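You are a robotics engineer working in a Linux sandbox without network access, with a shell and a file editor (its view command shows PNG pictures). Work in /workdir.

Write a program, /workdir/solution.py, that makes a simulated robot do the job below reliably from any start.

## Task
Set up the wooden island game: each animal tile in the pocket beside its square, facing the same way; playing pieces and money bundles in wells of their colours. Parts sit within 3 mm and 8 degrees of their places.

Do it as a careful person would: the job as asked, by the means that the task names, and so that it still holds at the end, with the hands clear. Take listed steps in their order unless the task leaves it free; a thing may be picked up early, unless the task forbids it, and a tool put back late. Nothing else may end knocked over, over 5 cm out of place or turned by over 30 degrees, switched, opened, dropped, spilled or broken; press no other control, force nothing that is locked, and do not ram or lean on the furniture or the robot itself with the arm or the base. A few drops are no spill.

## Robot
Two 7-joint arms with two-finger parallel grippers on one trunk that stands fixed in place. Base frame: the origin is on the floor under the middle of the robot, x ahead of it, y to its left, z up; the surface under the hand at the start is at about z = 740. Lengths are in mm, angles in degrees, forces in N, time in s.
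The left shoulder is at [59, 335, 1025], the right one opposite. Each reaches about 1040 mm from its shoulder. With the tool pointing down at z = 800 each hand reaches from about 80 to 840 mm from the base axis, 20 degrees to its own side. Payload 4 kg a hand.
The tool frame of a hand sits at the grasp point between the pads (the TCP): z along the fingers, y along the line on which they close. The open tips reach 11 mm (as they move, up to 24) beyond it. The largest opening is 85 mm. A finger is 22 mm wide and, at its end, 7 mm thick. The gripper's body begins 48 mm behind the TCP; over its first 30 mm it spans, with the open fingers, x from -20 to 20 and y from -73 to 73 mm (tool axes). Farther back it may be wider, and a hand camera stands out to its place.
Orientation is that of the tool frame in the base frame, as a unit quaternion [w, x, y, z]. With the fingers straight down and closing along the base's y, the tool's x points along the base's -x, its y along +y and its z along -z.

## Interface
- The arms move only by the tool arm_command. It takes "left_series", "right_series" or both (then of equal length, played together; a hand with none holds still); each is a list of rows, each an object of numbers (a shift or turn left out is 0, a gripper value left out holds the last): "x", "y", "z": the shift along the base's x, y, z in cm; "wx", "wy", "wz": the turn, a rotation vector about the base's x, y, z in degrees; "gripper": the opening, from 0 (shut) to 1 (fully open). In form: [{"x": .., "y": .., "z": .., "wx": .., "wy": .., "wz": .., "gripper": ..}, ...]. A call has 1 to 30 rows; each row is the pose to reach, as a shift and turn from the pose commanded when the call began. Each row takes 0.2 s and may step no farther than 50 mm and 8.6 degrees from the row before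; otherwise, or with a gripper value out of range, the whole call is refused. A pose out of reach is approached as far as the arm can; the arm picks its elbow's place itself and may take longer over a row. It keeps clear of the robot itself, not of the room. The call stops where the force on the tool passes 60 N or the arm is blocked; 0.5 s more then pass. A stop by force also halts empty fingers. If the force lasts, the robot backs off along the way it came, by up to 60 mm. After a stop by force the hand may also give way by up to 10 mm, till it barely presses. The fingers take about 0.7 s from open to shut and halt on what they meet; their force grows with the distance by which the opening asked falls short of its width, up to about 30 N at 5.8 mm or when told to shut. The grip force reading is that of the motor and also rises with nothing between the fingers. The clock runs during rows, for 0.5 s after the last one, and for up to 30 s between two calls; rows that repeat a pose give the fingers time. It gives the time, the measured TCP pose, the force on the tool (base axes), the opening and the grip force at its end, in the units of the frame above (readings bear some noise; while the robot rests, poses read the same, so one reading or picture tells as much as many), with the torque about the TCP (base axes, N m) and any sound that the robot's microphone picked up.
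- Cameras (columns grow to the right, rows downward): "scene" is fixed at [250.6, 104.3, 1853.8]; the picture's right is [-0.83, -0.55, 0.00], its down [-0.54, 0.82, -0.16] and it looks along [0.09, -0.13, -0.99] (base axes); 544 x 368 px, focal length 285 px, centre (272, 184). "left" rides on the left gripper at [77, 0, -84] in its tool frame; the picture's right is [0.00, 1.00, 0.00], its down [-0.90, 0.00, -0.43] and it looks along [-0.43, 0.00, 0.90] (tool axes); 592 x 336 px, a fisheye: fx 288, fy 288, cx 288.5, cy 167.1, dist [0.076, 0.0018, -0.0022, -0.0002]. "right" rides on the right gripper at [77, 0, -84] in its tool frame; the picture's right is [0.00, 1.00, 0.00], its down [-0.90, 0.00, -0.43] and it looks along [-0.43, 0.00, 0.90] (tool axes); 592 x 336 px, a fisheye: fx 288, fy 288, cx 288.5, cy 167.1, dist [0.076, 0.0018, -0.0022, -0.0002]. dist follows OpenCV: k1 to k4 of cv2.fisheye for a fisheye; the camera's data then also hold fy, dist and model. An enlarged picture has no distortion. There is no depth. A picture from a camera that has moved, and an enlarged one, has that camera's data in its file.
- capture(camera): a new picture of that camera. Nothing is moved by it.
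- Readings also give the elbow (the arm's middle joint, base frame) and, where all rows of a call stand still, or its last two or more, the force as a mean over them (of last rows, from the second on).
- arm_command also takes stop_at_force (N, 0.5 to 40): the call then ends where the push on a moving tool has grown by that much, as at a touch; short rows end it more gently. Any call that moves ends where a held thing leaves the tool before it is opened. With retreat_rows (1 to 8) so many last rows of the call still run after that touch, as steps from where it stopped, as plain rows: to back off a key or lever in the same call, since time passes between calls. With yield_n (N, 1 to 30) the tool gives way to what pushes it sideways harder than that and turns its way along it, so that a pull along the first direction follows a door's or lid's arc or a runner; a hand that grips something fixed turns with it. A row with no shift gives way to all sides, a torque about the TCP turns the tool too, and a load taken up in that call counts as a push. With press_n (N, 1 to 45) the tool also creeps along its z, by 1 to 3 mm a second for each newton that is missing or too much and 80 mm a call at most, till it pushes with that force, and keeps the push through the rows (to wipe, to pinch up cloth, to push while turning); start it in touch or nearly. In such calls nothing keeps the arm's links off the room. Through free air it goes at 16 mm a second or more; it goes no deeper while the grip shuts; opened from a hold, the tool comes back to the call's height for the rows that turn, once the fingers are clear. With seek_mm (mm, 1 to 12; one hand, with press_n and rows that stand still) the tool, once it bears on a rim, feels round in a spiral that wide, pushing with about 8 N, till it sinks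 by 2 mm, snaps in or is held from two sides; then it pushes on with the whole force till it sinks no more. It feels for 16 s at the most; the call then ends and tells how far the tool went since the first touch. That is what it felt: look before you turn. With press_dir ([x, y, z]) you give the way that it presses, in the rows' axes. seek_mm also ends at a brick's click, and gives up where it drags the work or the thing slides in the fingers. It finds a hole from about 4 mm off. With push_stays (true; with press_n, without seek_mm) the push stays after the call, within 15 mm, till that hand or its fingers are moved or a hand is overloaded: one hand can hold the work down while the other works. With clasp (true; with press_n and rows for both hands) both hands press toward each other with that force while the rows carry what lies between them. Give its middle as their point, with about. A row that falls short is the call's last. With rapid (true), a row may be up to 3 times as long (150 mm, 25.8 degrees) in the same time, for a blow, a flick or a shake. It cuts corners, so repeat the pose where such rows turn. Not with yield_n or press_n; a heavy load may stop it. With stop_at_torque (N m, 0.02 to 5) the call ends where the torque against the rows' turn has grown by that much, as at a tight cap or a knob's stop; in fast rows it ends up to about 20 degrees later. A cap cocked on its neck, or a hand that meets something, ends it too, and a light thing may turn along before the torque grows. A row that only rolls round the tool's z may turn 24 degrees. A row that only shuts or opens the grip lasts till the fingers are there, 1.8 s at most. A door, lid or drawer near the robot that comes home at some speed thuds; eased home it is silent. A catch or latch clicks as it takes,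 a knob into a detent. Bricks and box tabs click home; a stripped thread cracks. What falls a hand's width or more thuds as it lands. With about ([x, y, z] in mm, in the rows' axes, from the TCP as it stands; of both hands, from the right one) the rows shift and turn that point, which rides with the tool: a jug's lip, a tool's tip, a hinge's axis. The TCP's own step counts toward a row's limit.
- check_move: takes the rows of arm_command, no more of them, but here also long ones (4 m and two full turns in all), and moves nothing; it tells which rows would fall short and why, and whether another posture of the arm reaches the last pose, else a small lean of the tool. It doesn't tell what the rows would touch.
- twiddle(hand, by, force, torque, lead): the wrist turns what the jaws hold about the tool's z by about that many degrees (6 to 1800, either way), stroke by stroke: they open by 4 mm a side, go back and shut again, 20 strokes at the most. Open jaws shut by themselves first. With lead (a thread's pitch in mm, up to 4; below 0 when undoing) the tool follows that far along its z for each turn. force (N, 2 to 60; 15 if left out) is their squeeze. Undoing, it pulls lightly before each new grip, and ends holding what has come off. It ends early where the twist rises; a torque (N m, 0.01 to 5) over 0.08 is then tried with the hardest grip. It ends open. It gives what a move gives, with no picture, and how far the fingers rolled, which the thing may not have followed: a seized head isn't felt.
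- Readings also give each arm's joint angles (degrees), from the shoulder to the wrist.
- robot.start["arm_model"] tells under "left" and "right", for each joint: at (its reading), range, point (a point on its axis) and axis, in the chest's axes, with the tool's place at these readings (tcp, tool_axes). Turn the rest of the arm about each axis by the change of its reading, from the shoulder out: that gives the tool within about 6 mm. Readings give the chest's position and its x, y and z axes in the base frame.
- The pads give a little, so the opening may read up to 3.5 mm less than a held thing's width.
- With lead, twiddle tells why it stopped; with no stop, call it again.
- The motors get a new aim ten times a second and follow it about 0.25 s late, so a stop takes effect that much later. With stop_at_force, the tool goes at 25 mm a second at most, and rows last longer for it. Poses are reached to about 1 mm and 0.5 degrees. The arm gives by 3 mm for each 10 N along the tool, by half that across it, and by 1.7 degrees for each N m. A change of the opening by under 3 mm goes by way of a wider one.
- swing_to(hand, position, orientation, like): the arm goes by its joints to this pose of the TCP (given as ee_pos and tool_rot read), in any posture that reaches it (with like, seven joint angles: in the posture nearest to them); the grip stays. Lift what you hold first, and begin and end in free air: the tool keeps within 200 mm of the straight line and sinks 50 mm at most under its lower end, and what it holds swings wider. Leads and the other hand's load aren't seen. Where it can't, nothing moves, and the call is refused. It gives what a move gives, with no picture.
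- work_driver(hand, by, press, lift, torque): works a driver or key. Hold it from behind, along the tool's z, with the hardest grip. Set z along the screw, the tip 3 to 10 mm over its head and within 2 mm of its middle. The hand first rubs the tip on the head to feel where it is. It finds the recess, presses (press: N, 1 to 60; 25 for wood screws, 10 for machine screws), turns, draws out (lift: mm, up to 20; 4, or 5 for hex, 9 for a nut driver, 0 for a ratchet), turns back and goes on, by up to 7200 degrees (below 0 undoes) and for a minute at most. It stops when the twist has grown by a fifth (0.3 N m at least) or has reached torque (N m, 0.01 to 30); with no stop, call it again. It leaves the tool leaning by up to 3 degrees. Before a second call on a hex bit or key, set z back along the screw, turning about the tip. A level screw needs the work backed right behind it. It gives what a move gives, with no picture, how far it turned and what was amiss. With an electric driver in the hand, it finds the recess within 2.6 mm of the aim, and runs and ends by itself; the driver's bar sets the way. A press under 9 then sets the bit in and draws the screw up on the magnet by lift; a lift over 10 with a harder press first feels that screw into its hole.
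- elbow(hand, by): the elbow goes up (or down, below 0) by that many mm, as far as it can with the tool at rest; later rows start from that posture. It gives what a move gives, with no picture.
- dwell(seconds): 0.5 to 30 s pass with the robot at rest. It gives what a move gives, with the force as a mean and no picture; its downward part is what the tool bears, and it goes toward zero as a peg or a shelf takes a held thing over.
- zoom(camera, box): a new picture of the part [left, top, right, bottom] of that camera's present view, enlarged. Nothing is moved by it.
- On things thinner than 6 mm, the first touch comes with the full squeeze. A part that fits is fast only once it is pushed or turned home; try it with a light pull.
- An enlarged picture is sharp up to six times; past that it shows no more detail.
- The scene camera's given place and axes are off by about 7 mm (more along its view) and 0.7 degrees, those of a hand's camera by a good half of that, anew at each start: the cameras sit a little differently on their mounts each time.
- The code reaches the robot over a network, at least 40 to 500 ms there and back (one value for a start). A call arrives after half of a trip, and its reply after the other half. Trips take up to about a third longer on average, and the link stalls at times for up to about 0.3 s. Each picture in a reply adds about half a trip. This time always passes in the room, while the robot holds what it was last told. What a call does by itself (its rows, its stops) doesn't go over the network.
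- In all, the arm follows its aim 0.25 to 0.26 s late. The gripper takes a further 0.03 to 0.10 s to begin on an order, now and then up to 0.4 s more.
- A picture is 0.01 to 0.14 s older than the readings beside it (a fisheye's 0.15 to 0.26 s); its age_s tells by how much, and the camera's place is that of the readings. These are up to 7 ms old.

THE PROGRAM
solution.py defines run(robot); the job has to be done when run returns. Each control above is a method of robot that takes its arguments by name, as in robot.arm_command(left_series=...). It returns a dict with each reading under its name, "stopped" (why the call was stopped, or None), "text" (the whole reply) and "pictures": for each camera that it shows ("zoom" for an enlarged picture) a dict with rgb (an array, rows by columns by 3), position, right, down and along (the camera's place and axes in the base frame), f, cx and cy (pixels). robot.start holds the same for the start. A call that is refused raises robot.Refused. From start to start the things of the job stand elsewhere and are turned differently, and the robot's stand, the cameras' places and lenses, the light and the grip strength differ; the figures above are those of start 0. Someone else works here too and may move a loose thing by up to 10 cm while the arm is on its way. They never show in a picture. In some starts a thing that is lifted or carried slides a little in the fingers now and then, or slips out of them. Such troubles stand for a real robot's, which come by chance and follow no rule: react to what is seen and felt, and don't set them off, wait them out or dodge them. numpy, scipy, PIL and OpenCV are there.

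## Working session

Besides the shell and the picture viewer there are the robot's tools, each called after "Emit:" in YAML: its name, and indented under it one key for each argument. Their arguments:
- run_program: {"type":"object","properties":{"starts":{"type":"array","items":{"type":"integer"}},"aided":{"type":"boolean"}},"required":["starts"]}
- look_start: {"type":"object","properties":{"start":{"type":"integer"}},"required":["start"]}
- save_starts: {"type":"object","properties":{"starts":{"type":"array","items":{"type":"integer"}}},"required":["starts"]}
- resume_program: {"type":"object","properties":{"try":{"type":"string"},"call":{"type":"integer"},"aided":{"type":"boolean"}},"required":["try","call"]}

Start 0 reads:
time: 0.0
left_ee_pos: [474.4, 264.9, 1061.0]
left_tool_rot: [0.0, 0.0, 1.0, 0.0]
left_force: [0.0, -0.7, 0.0]
left_moment: [0.02, 0.01, -0.03]
left_finger_gap: 85.3
left_finger_force: 0.1
left_joint angles: [-15.0, 18.3, -33.1, 84.9, 10.1, 79.8, 161.5]
left_elbow: [183.5, 369.4, 1420.9]
right_ee_pos: [508.4, -192.2, 1024.0]
right_tool_rot: [0.0, 0.0, 1.0, 0.0]
right_force: [0.1, 0.7, 0.7]
right_moment: [0.02, -0.02, -0.04]
right_finger_gap: 85.4
right_finger_force: 0.0
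right_joint angles: [-13.7, 31.7, -51.9, 80.2, 24.8, 79.9, 141.7]
right_elbow: [271.3, -390.2, 1382.8]
chest position: [-0.0, -0.1, 1024.7]
chest axes: [[1.0, 0.0, 0.0], [0.0, 1.0, 0.0], [0.0, 0.0, 1.0]]
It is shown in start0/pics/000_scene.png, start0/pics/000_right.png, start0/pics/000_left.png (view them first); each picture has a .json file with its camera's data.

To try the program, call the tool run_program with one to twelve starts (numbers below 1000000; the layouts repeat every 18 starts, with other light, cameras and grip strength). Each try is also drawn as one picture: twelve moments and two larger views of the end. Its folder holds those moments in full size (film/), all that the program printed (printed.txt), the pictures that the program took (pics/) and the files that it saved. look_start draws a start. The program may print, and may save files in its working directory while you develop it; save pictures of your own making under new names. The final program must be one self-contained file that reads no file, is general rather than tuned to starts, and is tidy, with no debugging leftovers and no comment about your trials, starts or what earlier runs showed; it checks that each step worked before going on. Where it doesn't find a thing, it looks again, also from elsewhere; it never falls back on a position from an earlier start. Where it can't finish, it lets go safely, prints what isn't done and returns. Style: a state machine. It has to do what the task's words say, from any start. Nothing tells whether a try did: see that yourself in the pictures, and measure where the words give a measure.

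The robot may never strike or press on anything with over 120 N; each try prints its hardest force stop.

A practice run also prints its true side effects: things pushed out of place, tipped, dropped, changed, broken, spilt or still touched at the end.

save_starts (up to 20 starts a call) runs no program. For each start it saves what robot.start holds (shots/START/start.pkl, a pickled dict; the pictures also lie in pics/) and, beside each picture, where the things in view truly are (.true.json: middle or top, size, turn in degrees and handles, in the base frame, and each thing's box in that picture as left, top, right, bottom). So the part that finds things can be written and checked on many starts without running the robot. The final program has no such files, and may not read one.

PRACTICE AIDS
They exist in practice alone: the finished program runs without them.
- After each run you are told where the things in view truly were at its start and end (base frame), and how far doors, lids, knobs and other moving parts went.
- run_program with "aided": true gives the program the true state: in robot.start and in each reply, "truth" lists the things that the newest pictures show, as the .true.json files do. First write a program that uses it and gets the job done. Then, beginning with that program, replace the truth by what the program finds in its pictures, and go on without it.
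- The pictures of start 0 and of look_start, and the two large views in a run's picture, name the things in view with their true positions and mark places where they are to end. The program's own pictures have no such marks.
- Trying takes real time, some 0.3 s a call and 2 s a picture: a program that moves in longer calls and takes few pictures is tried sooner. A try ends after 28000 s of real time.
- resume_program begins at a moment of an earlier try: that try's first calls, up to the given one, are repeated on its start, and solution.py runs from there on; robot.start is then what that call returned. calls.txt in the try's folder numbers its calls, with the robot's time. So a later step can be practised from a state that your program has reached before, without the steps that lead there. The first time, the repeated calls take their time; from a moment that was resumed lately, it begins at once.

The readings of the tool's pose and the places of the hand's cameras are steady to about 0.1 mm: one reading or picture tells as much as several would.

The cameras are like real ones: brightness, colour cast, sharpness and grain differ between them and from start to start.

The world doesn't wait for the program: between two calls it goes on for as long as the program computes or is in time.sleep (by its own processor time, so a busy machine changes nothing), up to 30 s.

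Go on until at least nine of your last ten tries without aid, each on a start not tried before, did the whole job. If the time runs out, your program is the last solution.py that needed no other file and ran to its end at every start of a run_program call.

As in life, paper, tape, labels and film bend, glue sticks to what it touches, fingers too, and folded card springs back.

```bash
cd /workdir; ls -laR . | head -50; cat start0/pics/*.json; nproc; free -g; python3 --version; pip list 2>/dev/null
```

```text
.:
total 16
drwxr-xr-x  4 agent agent 4096 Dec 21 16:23 .
drwxr-xr-x 22 root  root  4096 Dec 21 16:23 ..
drwxr-xr-x  2 agent agent 4096 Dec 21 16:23 pics
drwxr-xr-x  3 agent agent 4096 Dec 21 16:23 start0

./pics:
total 8
drwxr-xr-x 2 agent agent 4096 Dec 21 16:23 .
drwxr-xr-x 4 agent agent 4096 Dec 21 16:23 ..

./start0:
total 12
drwxr-xr-x 3 agent agent 4096 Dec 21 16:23 .
drwxr-xr-x 4 agent agent 4096 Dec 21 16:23 ..
drwxr-xr-x 2 agent agent 4096 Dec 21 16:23 pics

./start0/pics:
total 920
drwxr-xr-x 2 agent agent   4096 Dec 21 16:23 .
drwxr-xr-x 3 agent agent   4096 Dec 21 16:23 ..
-rw-r--r-- 1 agent agent    271 Jan  1  1970 000_left.json
-rw-r--r-- 1 agent agent 294736 Jan  1  1970 000_left.png
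-rw-r--r-- 1 agent agent    271 Jan  1  1970 000_right.json
-rw-r--r-- 1 agent agent 300956 Jan  1  1970 000_right.png
-rw-r--r-- 1 agent agent    195 Jan  1  1970 000_scene.json
-rw-r--r-- 1 agent agent 320711 Jan  1  1970 000_scene.png
{"position": [397.8, 265.2, 1145.8], "right": [0.0005, 1.0, -0.0001], "down": [0.9023, -0.0004, 0.4312], "along": [0.4312, -0.0004, -0.9023], "f": 288.0, "cx": 288.5, "cy": 167.1, "fy": 288.0, "dist": [0.076, 0.0018, -0.0022, -0.0002], "model": "fisheye", "age_s": 0.223}{"position": [431.5, -192.4, 1107.9], "right": [0.0012, 1.0, 0.0002], "down": [0.9022, -0.0011, 0.4315], "along": [0.4315, -0.0004, -0.9022], "f": 288.0, "cx": 288.5, "cy": 167.1, "fy": 288.0, "dist": [0.076, 0.0018, -0.0022, -0.0002], "model": "fisheye", "age_s": 0.171}{"position": [250.6, 104.3, 1853.8], "right": [-0.8346, -0.5508, 0.0], "down": [-0.5436, 0.8238, -0.1607], "along": [0.0885, -0.1341, -0.987], "f": 284.8, "cx": 272.0, "cy": 184.0, "age_s": 0.14}2
               total        used        free      shared  buff/cache   available
Mem:               3           0           3           0           0           3
Swap:              0           0           0
Python 3.13.15
```

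View /workdir/start0/pics/000_scene.png

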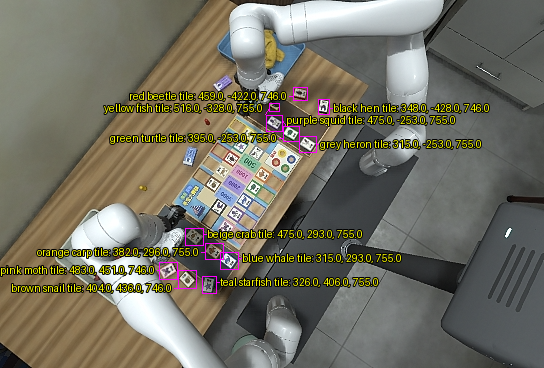

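View /workdir/start0/pics/000_right.png

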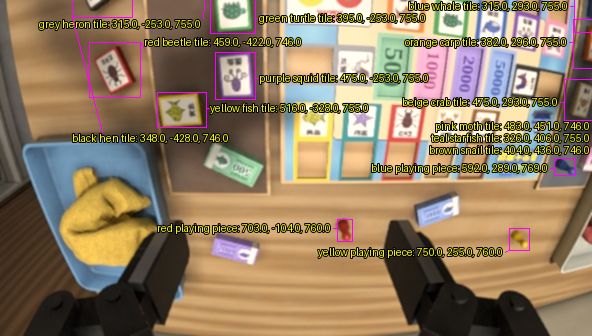

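View /workdir/start0/pics/000_left.png

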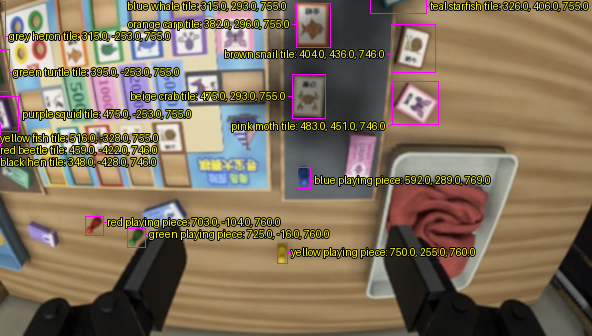

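Emit:
save_starts:
  starts: [0,1,2,3,4,5,6,7,8,9,10,11,12,13,14,15,16,17]

```text
shots/0: start.pkl, pics/000_scene.true.json, pics/000_right.true.json, pics/000_left.true.json
shots/1: start.pkl, pics/000_scene.true.json, pics/000_right.true.json, pics/000_left.true.json
shots/2: start.pkl, pics/000_scene.true.json, pics/000_right.true.json, pics/000_left.true.json
shots/3: start.pkl, pics/000_scene.true.json, pics/000_right.true.json, pics/000_left.true.json
shots/4: start.pkl, pics/000_scene.true.json, pics/000_right.true.json, pics/000_left.true.json
shots/5: start.pkl, pics/000_scene.true.json, pics/000_right.true.json, pics/000_left.true.json
shots/6: start.pkl, pics/000_scene.true.json, pics/000_right.true.json, pics/000_left.true.json
shots/7: start.pkl, pics/000_scene.true.json, pics/000_right.true.json, pics/000_left.true.json
shots/8: start.pkl, pics/000_scene.true.json, pics/000_right.true.json, pics/000_left.true.json
shots/9: start.pkl, pics/000_scene.true.json, pics/000_right.true.json, pics/000_left.true.json
shots/10: start.pkl, pics/000_scene.true.json, pics/000_right.true.json, pics/000_left.true.json
shots/11: start.pkl, pics/000_scene.true.json, pics/000_right.true.json, pics/000_left.true.json
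shots/12: start.pkl, pics/000_scene.true.json, pics/000_right.true.json, pics/000_left.true.json
shots/13: start.pkl, pics/000_scene.true.json, pics/000_right.true.json, pics/000_left.true.json
shots/14: start.pkl, pics/000_scene.true.json, pics/000_right.true.json, pics/000_left.true.json
shots/15: start.pkl, pics/000_scene.true.json, pics/000_right.true.json, pics/000_left.true.json
shots/16: start.pkl, pics/000_scene.true.json, pics/000_right.true.json, pics/000_left.true.json
shots/17: start.pkl, pics/000_scene.true.json, pics/000_right.true.json, pics/000_left.true.json
```

Emit:
look_start:
  start: 1

```text
time: 0.0
left_ee_pos: [441.3, 317.1, 1068.1]
left_tool_rot: [0.001, 0.0, 1.0, 0.0]
left_force: [0.7, -0.4, -0.4]
left_moment: [-0.03, 0.02, -0.01]
left_finger_gap: 85.4
left_finger_force: 0.0
left_joint angles: [60.2, 24.6, 85.9, 93.0, -24.6, 85.5, -152.6]
left_elbow: [161.9, 180.5, 1404.7]
right_ee_pos: [376.0, -13.6, 1063.2]
right_tool_rot: [0.0, 0.0, 1.0, 0.0]
right_force: [0.8, -0.5, 0.1]
right_moment: [0.04, 0.0, 0.02]
right_finger_gap: 85.2
right_finger_force: 0.1
right_joint angles: [43.9, 19.0, -1.3, 80.1, 0.4, 80.8, 134.7]
right_elbow: [161.5, -237.8, 1425.0]
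chest position: [-0.1, -0.0, 1024.9]
chest axes: [[1.0, 0.0, 0.0], [0.0, 1.0, 0.0], [0.0, 0.0, 1.0]]
pictures: runs/002_start1/pics/000_scene.png, runs/002_start1/pics/000_right.png, runs/002_start1/pics/000_left.png
```

```bash
cd /workdir; ls -R shots/0 runs; cat shots/0/pics/000_scene.true.json; echo; python3 -c "
import pickle
d=pickle.load(open('shots/0/start.pkl','rb'))
for k,v in d.items():
    if k=='pictures':
        for c,p in v.items(): print(c,{a:(b if a!='rgb' else b.shape) for a,b in p.items()})
    else: print(k,repr(v))
"; python3 -c "import cv2,scipy,numpy,PIL;print(cv2.__version__,scipy.__version__,numpy.__version__,PIL.__version__)"; python3 -c "import matplotlib"; python3 -c "import sklearn"; python3 -c "import torch"
```

```text
runs:
002_start1

runs/002_start1:
pics

runs/002_start1/pics:
000_left.json
000_left.png
000_right.json
000_right.png
000_scene.json
000_scene.png

shots/0:
pics
start.pkl

shots/0/pics:
000_left.json
000_left.png
000_left.true.json
000_right.json
000_right.png
000_right.true.json
000_scene.json
000_scene.png
000_scene.true.json
{"time_s": 0.0, "things": [{"name": "pink moth tile", "centre": [483.0, 451.0, 746.0], "size": [40.0, 54.0, 13.0], "yaw": -25.0, "tilt": 0, "foot_top_z": [740.0, 753.0], "box": [159, 262, 177, 279]}, {"name": "purple squid tile", "centre": [475.0, -253.0, 755.0], "size": [40.0, 54.0, 13.0], "yaw": -88.0, "tilt": 0, "foot_top_z": [749.0, 762.0], "box": [266, 115, 282, 131]}, {"name": "blue whale tile", "centre": [315.0, 293.0, 755.0], "size": [40.0, 54.0, 13.0], "yaw": -92.0, "tilt": 0, "foot_top_z": [749.0, 762.0], "box": [220, 252, 238, 269]}, {"name": "green turtle tile", "centre": [395.0, -253.0, 755.0], "size": [40.0, 54.0, 13.0], "yaw": -87.0, "tilt": 0, "foot_top_z": [749.0, 762.0], "box": [283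, 126, 299, 141]}, {"name": "orange carp tile", "centre": [382.0, 296.0, 755.0], "size": [40.0, 54.0, 13.0], "yaw": -90.0, "tilt": 0, "foot_top_z": [749.0, 762.0], "box": [205, 243, 223, 259]}, {"name": "grey heron tile", "centre": [315.0, -253.0, 755.0], "size": [40.0, 54.0, 13.0], "yaw": -89.0, "tilt": 0, "foot_top_z": [749.0, 762.0], "box": [299, 136, 316, 152]}, {"name": "yellow fish tile", "centre": [516.0, -328.0, 755.0], "size": [40.0, 54.0, 13.0], "yaw": -178.0, "tilt": 0, "foot_top_z": [749.0, 762.0], "box": [269, 103, 279, 111]}, {"name": "teal starfish tile", "centre": [326.0, 406.0, 755.0], "size": [40.0, 54.0, 13.0], "yaw": 24.0, "tilt": 0, "foot_top_z": [749.0, 762.0], "box": [202, 276, 216, 293]}, {"name": "red beetle tile", "centre": [459.0, -422.0, 746.0], "size": [40.0, 54.0, 13.0], "yaw": -69.0, "tilt": 0, "foot_top_z": [740.0, 753.0], "box": [293, 87, 307, 100]}, {"name": "beige crab tile", "centre": [475.0, 293.0, 755.0], "size": [40.0, 54.0, 13.0], "yaw": -93.0, "tilt": 0, "foot_top_z": [749.0, 762.0], "box": [185, 228, 203, 245]}, {"name": "brown snail tile", "centre": [404.0, 436.0, 746.0], "size": [40.0, 54.0, 13.0], "yaw": 81.0, "tilt": 0, "foot_top_z": [740.0, 753.0], "box": [178, 270, 196, 288]}, {"name": "black hen tile", "centre": [348.0, -428.0, 746.0], "size": [40.0, 54.0, 13.0], "yaw": 23.0, "tilt": 0, "foot_top_z": [740.0, 753.0], "box": [318, 99, 329, 114]}, {"name": "red playing piece", "centre": [703.0, -104.0, 760.0], "size": [18.0, 18.0, 41.0], "yaw": 54.0, "tilt": 0, "foot_top_z": [740.0, 781.0]}, {"name": "yellow playing piece", "centre": [750.0, 255.0, 760.0], "size": [18.0, 18.0, 41.0], "yaw": 97.0, "tilt": 0, "foot_top_z": [740.0, 781.0]}, {"name": "green playing piece", "centre": [725.0, -16.0, 760.0], "size": [18.0, 18.0, 41.0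], "yaw": -7.0, "tilt": 0, "foot_top_z": [740.0, 781.0]}, {"name": "blue playing piece", "centre": [592.0, 289.0, 769.0], "size": [18.0, 18.0, 41.0], "yaw": 7.0, "tilt": 0, "foot_top_z": [749.0, 790.0]}]}
stopped None
text 'time: 0.0\nleft_ee_pos: [474.4, 264.9, 1061.0]\nleft_tool_rot: [0.0, 0.0, 1.0, 0.0]\nleft_force: [0.0, -0.7, 0.0]\nleft_moment: [0.02, 0.01, -0.03]\nleft_finger_gap: 85.3\nleft_finger_force: 0.1\nleft_joint angles: [-15.0, 18.3, -33.1, 84.9, 10.1, 79.8, 161.5]\nleft_elbow: [183.5, 369.4, 1420.9]\nright_ee_pos: [508.4, -192.2, 1024.0]\nright_tool_rot: [0.0, 0.0, 1.0, 0.0]\nright_force: [0.1, 0.7, 0.7]\nright_moment: [0.02, -0.02, -0.04]\nright_finger_gap: 85.4\nright_finger_force: 0.0\nright_joint angles: [-13.7, 31.7, -51.9, 80.2, 24.8, 79.9, 141.7]\nright_elbow: [271.3, -390.2, 1382.8]\nchest position: [-0.0, -0.1, 1024.7]\nchest axes: [[1.0, 0.0, 0.0], [0.0, 1.0, 0.0], [0.0, 0.0, 1.0]]'
time 0.0
left_ee_pos [474.4, 264.9, 1061.0]
left_tool_rot [0.0, 0.0, 1.0, 0.0]
left_force [0.0, -0.7, 0.0]
left_moment [0.02, 0.01, -0.03]
left_finger_gap 85.3
left_finger_force 0.1
left_joint angles [-15.0, 18.3, -33.1, 84.9, 10.1, 79.8, 161.5]
left_elbow [183.5, 369.4, 1420.9]
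right_ee_pos [508.4, -192.2, 1024.0]
right_tool_rot [0.0, 0.0, 1.0, 0.0]
right_force [0.1, 0.7, 0.7]
right_moment [0.02, -0.02, -0.04]
right_finger_gap 85.4
right_finger_force 0.0
right_joint angles [-13.7, 31.7, -51.9, 80.2, 24.8, 79.9, 141.7]
right_elbow [271.3, -390.2, 1382.8]
chest position [-0.0, -0.1, 1024.7]
chest axes [[1.0, 0.0, 0.0], [0.0, 1.0, 0.0], [0.0, 0.0, 1.0]]
scene {'position': array([ 250.6,  104.3, 1853.8]), 'right': array([-0.8346, -0.5508,  0.    ]), 'down': array([-0.5436,  0.8238, -0.1607]), 'along': array([ 0.0885, -0.1341, -0.987 ]), 'f': 284.8, 'cx': 272.0, 'cy': 184.0, 'age_s': 0.14, 'rgb': (368, 544, 3)}
right {'position': array([ 431.5, -192.4, 1107.9]), 'right': array([1.2e-03, 1.0e+00, 2.0e-04]), 'down': array([ 0.9022, -0.0011,  0.4315]), 'along': array([ 4.315e-01, -4.000e-04, -9.022e-01]), 'f': 288.0, 'cx': 288.5, 'cy': 167.1, 'fy': 288.0, 'dist': array([ 0.076 ,  0.0018, -0.0022, -0.0002]), 'model': 'fisheye', 'age_s': 0.171, 'rgb': (336, 592, 3)}
left {'position': array([ 397.8,  265.2, 1145.8]), 'right': array([ 5.e-04,  1.e+00, -1.e-04]), 'down': array([ 9.023e-01, -4.000e-04,  4.312e-01]), 'along': array([ 4.312e-01, -4.000e-04, -9.023e-01]), 'f': 288.0, 'cx': 288.5, 'cy': 167.1, 'fy': 288.0, 'dist': array([ 0.076 ,  0.0018, -0.0022, -0.0002]), 'model': 'fisheye', 'age_s': 0.223, 'rgb': (336, 592, 3)}
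arm_model {'left': {'at': [-15.03, 18.34, -33.11, 84.86, 10.07, 79.77, 161.46], 'range': [[-175.0, 175.0], [-126.0, 126.0], [-175.0, 175.0], [2.0, 145.0], [-175.0, 175.0], [-117.0, 117.0], [-175.0, 175.0]], 'point': [[60.0, 330.0, -128.4], [58.6, 335.2, 0.0], [120.9, 358.5, 199.7], [183.0, 369.7, 400.5], [375.7, 298.5, 364.6], [474.5, 265.2, 345.8], [474.4, 265.0, 178.3]], 'axis': [[0.0, 0.0, -1.0], [-0.2593, 0.9658, 0.0], [0.3039, 0.0816, 0.9492], [0.2836, 0.9434, -0.1719], [0.9331, -0.3128, -0.1775], [0.3179, 0.9481, 0.0001], [0.0001, 0.0001, -1.0]], 'slides': [False, False, False, False, False, False, False], 'tcp': [474.5, 265.0, 36.3], 'tool_axes': [[-1.0, -0.0002, -0.0001], [-0.0002, 1.0, 0.0001], [0.0001, 0.0001, -1.0]]}, 'right': {'at': [-13.73, 31.67, -51.94, 80.2, 24.83, 79.94, 141.72], 'range': [[-175.0, 175.0], [-126.0, 126.0], [-175.0, 175.0], [2.0, 145.0], [-175.0, 175.0], [-117.0, 117.0], [-175.0, 175.0]], 'point': [[60.0, -330.0, -128.4], [58.7, -335.2, 0.0], [164.5, -367.6, 179.0], [268.6, -389.0, 360.7], [426.6, -257.1, 327.1], [508.3, -192.3, 308.6], [508.3, -192.1, 141.2]], 'axis': [[0.0, 0.0, 1.0], [0.2374, 0.9714, 0.0], [-0.5101, 0.1246, -0.8511], [-0.5047, 0.7579, 0.4135], [-0.7732, -0.6098, 0.174], [-0.6193, 0.7852, 0.0], [-0.0005, -0.0004, 1.0]], 'slides': [False, False, False, False, False, False, False], 'tcp': [508.4, -192.1, -0.9], 'tool_axes': [[-1.0, 0.0003, -0.0005], [0.0003, 1.0, 0.0004], [0.0005, 0.0004, -1.0]]}}
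4.12.0 1.16.1 2.3.5 12.3.0Traceback (most recent call last):
  File "<string>", line 1, in <module>
    import matplotlib
ModuleNotFoundError: No module named 'matplotlib'
Traceback (most recent call last):
  File "<string>", line 1, in <module>
    import sklearn
ModuleNotFoundError: No module named 'sklearn'
Traceback (most recent call last):
  File "<string>", line 1, in <module>
    import torch
ModuleNotFoundError: No module named 'torch'
```

View /workdir/runs/002_start1/pics/000_scene.png

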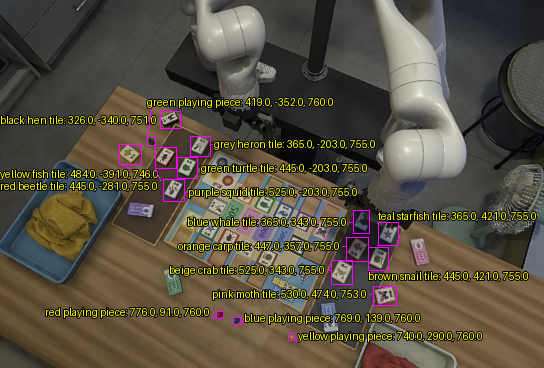

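View /workdir/runs/002_start1/pics/000_right.png

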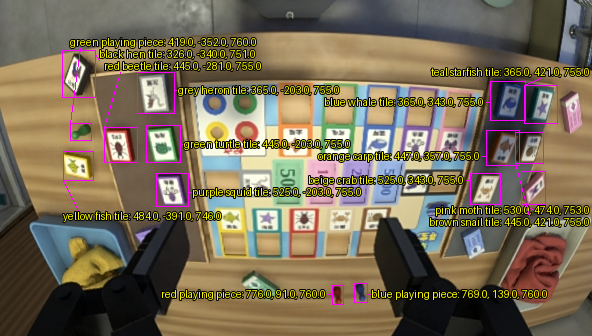

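```bash
cd /workdir; cat > solution.py <<'EOF'
import numpy as np, cv2, pickle
from scipy.spatial.transform import Rotation as Rot

def quat_R(q): return Rot.from_quat([q[1],q[2],q[3],q[0]]).as_matrix()
def run(robot):
    st = robot.start
    print(st.keys())
    print(st.get('truth'))
    cur = {h:(np.array(st[h+'_ee_pos']), quat_R(st[h+'_tool_rot'])) for h in ('left','right')}
    def move(h,p,R):
        p0,R0=cur[h]
        d=np.array(p)-p0; w=Rot.from_matrix(R@R0.T).as_rotvec(degrees=True)
        n=int(max(np.linalg.norm(d)/45,np.linalg.norm(w)/8))+1
        rows=[dict(x=d[0]*i/n/10,y=d[1]*i/n/10,z=d[2]*i/n/10,wx=w[0]*i/n,wy=w[1]*i/n,wz=w[2]*i/n) for i in range(1,n+1)]
        r=robot.arm_command(**{h+'_series':rows})
        cur[h]=(np.array(p,float),R)
        print(r['text']); print(list(r['pictures'].keys()))
        return r
    D=np.diag([-1.,1,-1])
    T=Rot.from_euler('y',25.5,degrees=True).as_matrix()@D
    move('left',[450,450,1061],D)
    r=move('right',[420,0,1000],T)
    r=robot.capture(camera='right'); print(r['text'], r.keys())
    for box in ([100,40,300,200],[280,40,480,200],[100,140,300,300],[280,140,480,300]):
        r=robot.zoom(camera='right',box=box)
        print(r['text'], {k:(v if k!='rgb' else v.shape) for k,v in r['pictures']['zoom'].items()})
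    r=robot.zoom(camera='scene',box=[150,70,350,310])
    print(r['text'], {k:(v if k!='rgb' else v.shape) for k,v in r['pictures']['zoom'].items()})
    r=move('right',[400,-100,860],T)
    r=robot.capture(camera='right')
    r=move('right',[400,-300,860],T)
    r=robot.capture(camera='right')
EOF
```

```text
(no output)
```

Emit:
run_program:
  starts: [0]
  aided: true

```text
start 0: the program ran to its end; ended at 9 s after 12 calls; force stops 0; side effects: none; picture: runs/003_start0/film.png
truly, at the start (base frame, mm): pink moth tile middle [483.0, 451.0, 746.0], turned -25.0 degrees; purple squid tile middle [475.0, -253.0, 755.0], turned -88.0 degrees; blue whale tile middle [315.0, 293.0, 755.0], turned -92.0 degrees; green turtle tile middle [395.0, -253.0, 755.0], turned -87.0 degrees; orange carp tile middle [382.0, 296.0, 755.0], turned -90.0 degrees; grey heron tile middle [315.0, -253.0, 755.0], turned -89.0 degrees; yellow fish tile middle [516.0, -328.0, 755.0], turned -178.0 degrees; teal starfish tile middle [326.0, 406.0, 755.0], turned 24.0 degrees; red beetle tile middle [459.0, -422.0, 746.0], turned -69.0 degrees; beige crab tile middle [475.0, 293.0, 755.0], turned -93.0 degrees; brown snail tile middle [404.0, 436.0, 746.0], turned 81.0 degrees; black hen tile middle [348.0, -428.0, 746.0], turned 23.0 degrees; red playing piece middle [703.0, -104.0, 760.0], turned 54.0 degrees; yellow playing piece middle [750.0, 255.0, 760.0], turned 97.0 degrees; green playing piece middle [725.0, -16.0, 760.0], turned -7.0 degrees; blue playing piece middle [592.0, 289.0, 769.0], turned 7.0 degrees
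truly, at the end (base frame, mm): pink moth tile middle [483.0, 451.0, 746.0], turned -25.0 degrees; purple squid tile middle [475.0, -253.0, 755.0], turned -88.0 degrees; blue whale tile middle [315.0, 293.0, 755.0], turned -92.0 degrees; green turtle tile middle [395.0, -253.0, 755.0], turned -87.0 degrees; orange carp tile middle [382.0, 296.0, 755.0], turned -90.0 degrees; grey heron tile middle [315.0, -253.0, 755.0], turned -89.0 degrees; yellow fish tile middle [516.0, -328.0, 755.0], turned -178.0 degrees; teal starfish tile middle [326.0, 406.0, 755.0], turned 24.0 degrees; red beetle tile middle [459.0, -422.0, 746.0], turned -69.0 degrees; beige crab tile middle [475.0, 293.0, 755.0], turned -93.0 degrees; brown snail tile middle [404.0, 436.0, 746.0], turned 81.0 degrees; black hen tile middle [348.0, -428.0, 746.0], turned 23.0 degrees; red playing piece middle [703.0, -104.0, 760.0], turned 54.0 degrees; yellow playing piece middle [750.0, 255.0, 760.0], turned 97.0 degrees; green playing piece middle [725.0, -16.0, 760.0], turned -7.0 degrees; blue playing piece middle [592.0, 289.0, 769.0], turned 7.0 degrees
 -1.    ]), 'f': 713.5, 'cx': 22.1, 'cy': 438.6, 'age_s': 0.194, 'rgb': (592, 592, 3)}
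2.48 times; it has an f, cx and cy of its own {'position': array([ 383.6,   -1.9, 1108.1]), 'right': array([ 3.0e-04,  1.0e+00, -1.9e-03]), 'down': array([ 1.0e+00, -3.0e-04,  2.4e-03]), 'along': array([ 0.0024, -0.0019, -1.    ]), 'f': 713.9, 'cx': 561.5, 'cy': 135.7, 'age_s': 0.181, 'rgb': (592, 592, 3)}
2.46 times; it has an f, cx and cy of its own {'position': array([ 383.8,   -2.1, 1108.2]), 'right': array([-0.    ,  1.    , -0.0021]), 'down': array([1.    , 0.    , 0.0023]), 'along': array([ 0.0023, -0.0021, -1.    ]), 'f': 709.7, 'cx': 22.0, 'cy': 136.0, 'age_s': 0.168, 'rgb': (592, 592, 3)}
1.53 times; it has an f, cx and cy of its own {'position': array([ 250.6,  104.3, 1853.8]), 'right': array([-0.8346, -0.5508,  0.    ]), 'down': array([-0.5436,  0.8238, -0.1607]), 'along': array([ 0.0885, -0.1341, -0.987 ]), 'f': 436.7, 'cx': 305.7, 'cy': 174.8, 'age_s': 0.128, 'rgb': (368, 544, 3)}
time: 6.2
left_ee_pos: [451.2, 452.2, 1062.5]
left_tool_rot: [0.0, 0.0, 1.0, 0.0]
left_force: [-0.2, -1.1, 1.3]
left_moment: [0.03, -0.02, -0.01]
left_finger_gap: 85.3
left_finger_force: 0.1
left_joint angles: [-59.7, 25.3, -64.0, 85.8, 22.8, 83.0, 175.1]
left_elbow: [139.7, 486.3, 1407.6]
right_ee_pos: [396.0, -99.1, 858.5]
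right_tool_rot: [-0.221, 0.0, 0.975, 0.0]
right_force: [-0.7, -0.7, -0.1]
right_moment: [0.03, 0.03, 0.01]
right_finger_gap: 85.4
right_finger_force: 0.1
right_joint angles: [0.1, 52.0, -48.0, 86.5, 20.0, 75.9, 130.1]
right_elbow: [388.5, -336.1, 1286.8]
right joints allow a turn about the tool's z of: [360.0, -80.0]
chest position: [-0.0, -0.1, 1024.7]
chest axes: [[1.0, 0.0, 0.0], [0.0, 1.0, 0.0], [0.0, 0.0, 1.0]]
[]
time: 8.6
left_ee_pos: [451.1, 452.3, 1062.6]
left_tool_rot: [0.0, 0.0, 1.0, 0.0]
left_force: [0.1, -0.4, 0.2]
left_moment: [-0.03, 0.02, -0.03]
left_finger_gap: 85.3
left_finger_force: 0.0
left_joint angles: [-59.7, 25.3, -64.0, 85.9, 22.8, 83.0, 175.1]
left_elbow: [139.7, 486.3, 1407.6]
right_ee_pos: [401.5, -298.8, 859.0]
right_tool_rot: [-0.22, 0.0, 0.976, -0.001]
right_force: [-0.9, -0.6, 0.2]
right_moment: [0.04, -0.01, -0.02]
right_finger_gap: 85.4
right_finger_force: 0.1
right_joint angles: [-24.9, 47.2, -48.0, 96.8, 25.6, 76.2, 147.9]
right_elbow: [333.6, -463.8, 1313.9]
right joints allow a turn about the tool's z of: [360.0, -70.0]
chest position: [-0.0, -0.1, 1024.7]
chest axes: [[1.0, 0.0, 0.0], [0.0, 1.0, 0.0], [0.0, 0.0, 1.0]]
[]
```

```bash
cd /workdir; ls -R runs/003_start0; cat runs/003_start0/calls.txt; head -c 6000 runs/003_start0/printed.txt
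```

```text
runs/003_start0:
calls.txt
film
film.png
pics
printed.txt
solution.py

runs/003_start0/film:
00_0s.png
01_0s.png
02_0s.png
03_6s.png
04_6s.png
05_6s.png
06_6s.png
07_6s.png
08_6s.png
09_9s.png
10_9s.png
11_9s.png

runs/003_start0/pics:
000_left.json
000_left.png
000_right.json
000_right.png
000_scene.json
000_scene.png
003_right.json
003_right.png
004_zoom.json
004_zoom.png
005_zoom.json
005_zoom.png
006_zoom.json
006_zoom.png
007_zoom.json
007_zoom.png
008_zoom.json
008_zoom.png
011_right.json
011_right.png
013_right.json
013_right.png
1 2.5 s arm_command
2 4.2 s arm_command
3 4.2 s capture
4 4.3 s zoom
5 4.4 s zoom
6 4.6 s zoom
7 4.7 s zoom
8 4.8 s zoom
9 6.2 s arm_command
10 6.2 s capture
11 8.6 s arm_command
12 8.7 s capture
dict_keys(['stopped', 'text', 'time', 'left_ee_pos', 'left_tool_rot', 'left_force', 'left_moment', 'left_finger_gap', 'left_finger_force', 'left_joint angles', 'left_elbow', 'right_ee_pos', 'right_tool_rot', 'right_force', 'right_moment', 'right_finger_gap', 'right_finger_force', 'right_joint angles', 'right_elbow', 'chest position', 'chest axes', 'truth', 'pictures', 'arm_model'])
[{'name': 'pink moth tile', 'centre': [483.0, 451.0, 746.0], 'size': [40.0, 54.0, 13.0], 'yaw': -25.0, 'tilt': 0, 'foot_top_z': [740.0, 753.0]}, {'name': 'purple squid tile', 'centre': [475.0, -253.0, 755.0], 'size': [40.0, 54.0, 13.0], 'yaw': -88.0, 'tilt': 0, 'foot_top_z': [749.0, 762.0]}, {'name': 'blue whale tile', 'centre': [315.0, 293.0, 755.0], 'size': [40.0, 54.0, 13.0], 'yaw': -92.0, 'tilt': 0, 'foot_top_z': [749.0, 762.0]}, {'name': 'green turtle tile', 'centre': [395.0, -253.0, 755.0], 'size': [40.0, 54.0, 13.0], 'yaw': -87.0, 'tilt': 0, 'foot_top_z': [749.0, 762.0]}, {'name': 'orange carp tile', 'centre': [382.0, 296.0, 755.0], 'size': [40.0, 54.0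, 13.0], 'yaw': -90.0, 'tilt': 0, 'foot_top_z': [749.0, 762.0]}, {'name': 'grey heron tile', 'centre': [315.0, -253.0, 755.0], 'size': [40.0, 54.0, 13.0], 'yaw': -89.0, 'tilt': 0, 'foot_top_z': [749.0, 762.0]}, {'name': 'yellow fish tile', 'centre': [516.0, -328.0, 755.0], 'size': [40.0, 54.0, 13.0], 'yaw': -178.0, 'tilt': 0, 'foot_top_z': [749.0, 762.0]}, {'name': 'teal starfish tile', 'centre': [326.0, 406.0, 755.0], 'size': [40.0, 54.0, 13.0], 'yaw': 24.0, 'tilt': 0, 'foot_top_z': [749.0, 762.0]}, {'name': 'red beetle tile', 'centre': [459.0, -422.0, 746.0], 'size': [40.0, 54.0, 13.0], 'yaw': -69.0, 'tilt': 0, 'foot_top_z': [740.0, 753.0]}, {'name': 'beige crab tile', 'centre': [475.0, 293.0, 755.0], 'size': [40.0, 54.0, 13.0], 'yaw': -93.0, 'tilt': 0, 'foot_top_z': [749.0, 762.0]}, {'name': 'brown snail tile', 'centre': [404.0, 436.0, 746.0], 'size': [40.0, 54.0, 13.0], 'yaw': 81.0, 'tilt': 0, 'foot_top_z': [740.0, 753.0]}, {'name': 'black hen tile', 'centre': [348.0, -428.0, 746.0], 'size': [40.0, 54.0, 13.0], 'yaw': 23.0, 'tilt': 0, 'foot_top_z': [740.0, 753.0]}, {'name': 'red playing piece', 'centre': [703.0, -104.0, 760.0], 'size': [18.0, 18.0, 41.0], 'yaw': 54.0, 'tilt': 0, 'foot_top_z': [740.0, 781.0]}, {'name': 'yellow playing piece', 'centre': [750.0, 255.0, 760.0], 'size': [18.0, 18.0, 41.0], 'yaw': 97.0, 'tilt': 0, 'foot_top_z': [740.0, 781.0]}, {'name': 'green playing piece', 'centre': [725.0, -16.0, 760.0], 'size': [18.0, 18.0, 41.0], 'yaw': -7.0, 'tilt': 0, 'foot_top_z': [740.0, 781.0]}, {'name': 'blue playing piece', 'centre': [592.0, 289.0, 769.0], 'size': [18.0, 18.0, 41.0], 'yaw': 7.0, 'tilt': 0, 'foot_top_z': [749.0, 790.0]}]
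time: 2.5
left_ee_pos: [451.3, 452.3, 1062.9]
left_tool_rot: [0.0, 0.0, 1.0, 0.0]
left_force: [0.2, -0.2, -0.6]
left_moment: [0.01, 0.04, 0.01]
left_finger_gap: 85.3
left_finger_force: 0.1
left_joint angles: [-59.7, 25.3, -64.0, 85.8, 22.8, 83.1, 175.1]
left_elbow: [139.7, 486.3, 1407.6]
right_ee_pos: [508.4, -192.2, 1023.9]
right_tool_rot: [0.0, 0.0, 1.0, 0.0]
right_force: [-0.4, 0.3, 0.1]
right_moment: [0.01, 0.0, 0.04]
right_finger_gap: 85.4
right_finger_force: 0.0
right_joint angles: [-13.7, 31.7, -51.9, 80.2, 24.8, 79.9, 141.7]
right_elbow: [271.3, -390.2, 1382.8]
left joints allow a turn about the tool's z of: [40.0, -360.0]
chest position: [-0.0, -0.1, 1024.7]
chest axes: [[1.0, 0.0, 0.0], [0.0, 1.0, 0.0], [0.0, 0.0, 1.0]]
[]
time: 4.2
left_ee_pos: [451.1, 452.3, 1062.7]
left_tool_rot: [0.0, 0.0, 1.0, 0.0]
left_force: [-0.3, 0.2, -0.2]
left_moment: [0.0, 0.03, 0.04]
left_finger_gap: 85.3
left_finger_force: 0.1
left_joint angles: [-59.7, 25.3, -64.0, 85.9, 22.8, 83.0, 175.1]
left_elbow: [139.7, 486.3, 1407.6]
right_ee_pos: [416.5, -1.3, 999.4]
right_tool_rot: [-0.22, 0.0, 0.976, -0.002]
right_force: [-0.6, -0.8, -0.9]
right_moment: [-0.01, -0.01, -0.04]
right_finger_gap: 85.4
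right_finger_force: 0.0
right_joint angles: [14.3, 50.0, -49.4, 57.6, 15.0, 100.6, 124.5]
right_elbow: [372.0, -256.9, 1302.2]
right joints allow a turn about the tool's z of: [340.0, -70.0]
chest position: [-0.0, -0.1, 1024.7]
chest axes: [[1.0, 0.0001, 0.0], [-0.0001, 1.0, 0.0], [0.0, 0.0, 1.0]]
[]
taken dict_keys(['stopped', 'text', 'taken', 'truth', 'pictures'])
2.49 times; it has an f, cx and cy of its own {'position': array([ 383.5,   -1.6, 1108. ]), 'right': array([-1.0e-04,  1.0e+00, -2.4e-03]), 'down': array([1.0e+00, 1.0e-04, 2.3e-03]), 'along': array([ 0.0023, -0.0024, -1.    ]), 'f': 718.2, 'cx': 561.7, 'cy': 438.9, 'age_s': 0.194, 'rgb': (592, 592, 3)}
2.48 times; it has an f, cx and cy of its own {'position': array([ 383.6,   -1.8, 1108.1]), 'right': array([ 2.0e-04,  1.0e+00, -2.1e-03]), 'down': array([ 1.0e+00, -2.0e-04,  2.3e-03]), 'along': array([ 0.0023, -0.0021, -1.    ]), 'f': 713.5, 'cx': 22.1, 'cy': 438.6, 'age_s': 0.194, 'rgb': (592, 592, 3)}
2.48 times; it has an f, cx and cy of its own {'position': array([ 383.6,   -1.9, 1108.1]), 'right': array([ 3.0e-04,  1.0e+00, -1.9e-03]), 'down': array([ 1.0e+00, -3.0e-04,  2.4e-03]), 'along': array([ 0.0024, -0.0019, -1.    ]), 'f': 713.9, 'cx': 561.5, 'cy': 135.7, 'age_s': 0.181, 'rgb': (592, 592, 3)}
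2.46 times; it has an f, cx and cy of its own {'position': array([ 383.8,   -2.1, 1108.2]), 'right': array([-0.    ,  1.    , -0.0021]), 'down': array([1.    , 0.    , 0.0023]), 'along': array([ 0.0023, -0.0021, -1.    ]), 'f': 709.7, 'cx': 22.0, 'cy': 136.0, 'age_s': 0.168, 'rgb': (592, 592, 3)}
1.53 times; it has an f, cx and cy of its own {'position': array([ 250.6,  104.3, 1853.8]), 'right': array([-0.8346, -0.5508,  0.    ]), 'down': array([-0.5436,  0.8238, -0.1607]), 'along': array([ 0.0885, -0.1341, -0.987 ]), 'f': 436.7, 'cx': 305.7, 'cy': 174.8, 'age_s': 0.128, 'rgb': (368, 544, 3)}
time: 6.2
left_ee_pos: [451.2, 452.2, 1062.5]
left_tool_rot: [0.0, 0.0, 1.0, 0.0]
left_force: [-0.2, -1.1, 1.3]
left_moment: [0.03, -0.02, -0.01]
left_finger_gap: 85.3
left_finger_fo
```

View /workdir/runs/003_start0/film.png

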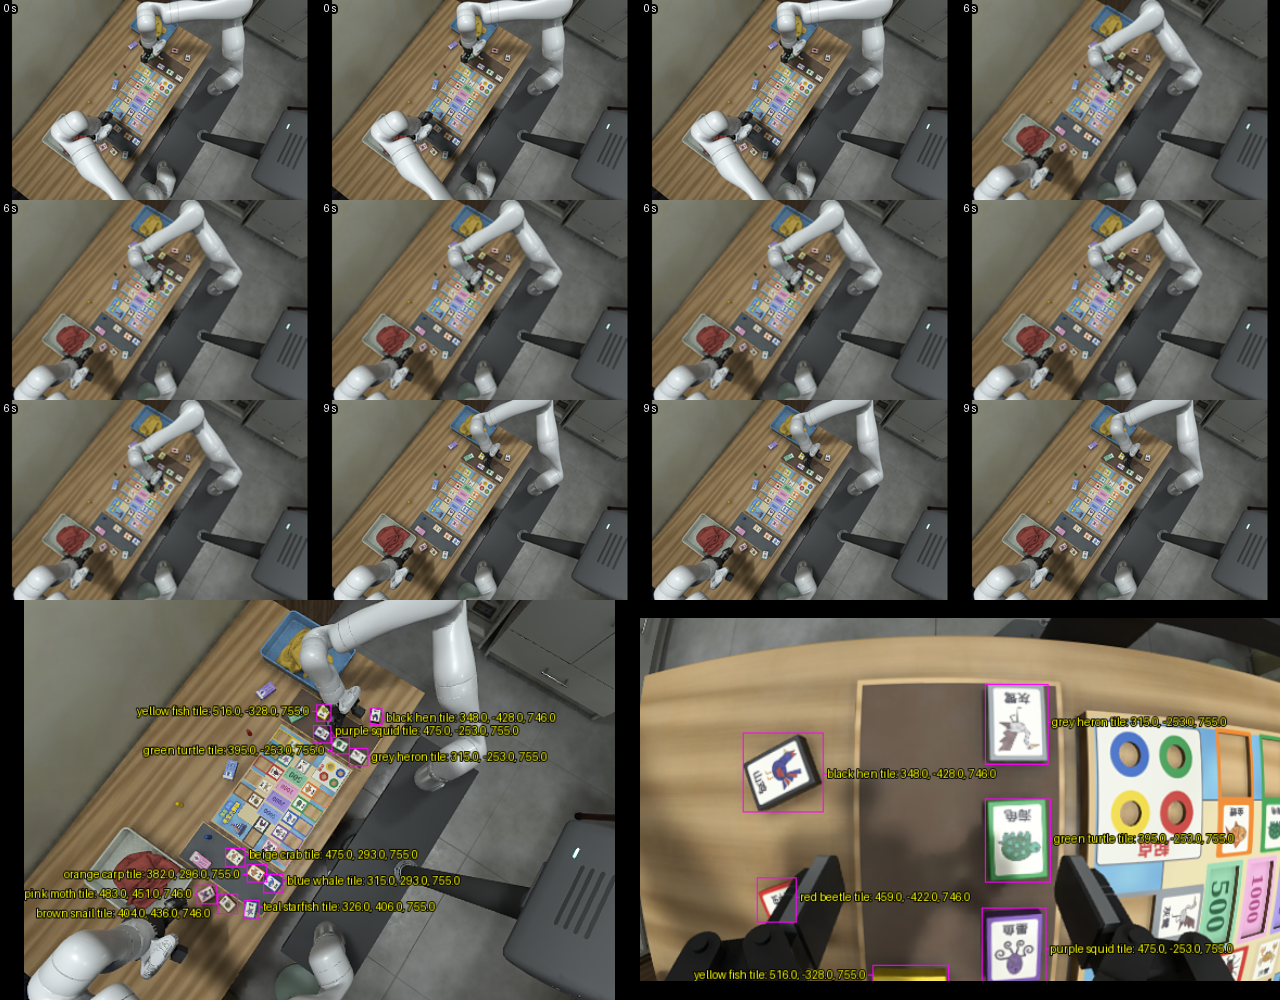

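```bash
cd /workdir/runs/003_start0/pics; python3 -c "
from PIL import Image
a=Image.open('003_right.png'); a.resize((1184,672),Image.LANCZOS).save('/tmp/a.png')
im=Image.new('RGB',(1184,1184))
for i,n in enumerate(['004','005','006','007']): im.paste(Image.open(n+'_zoom.png'),((i%2)*592,(i//2)*592))
im.save('/tmp/b.png')
a=Image.open('011_right.png'); a.resize((1184,672),Image.LANCZOS).save('/tmp/c.png')
"
```

```text
(no output)
```

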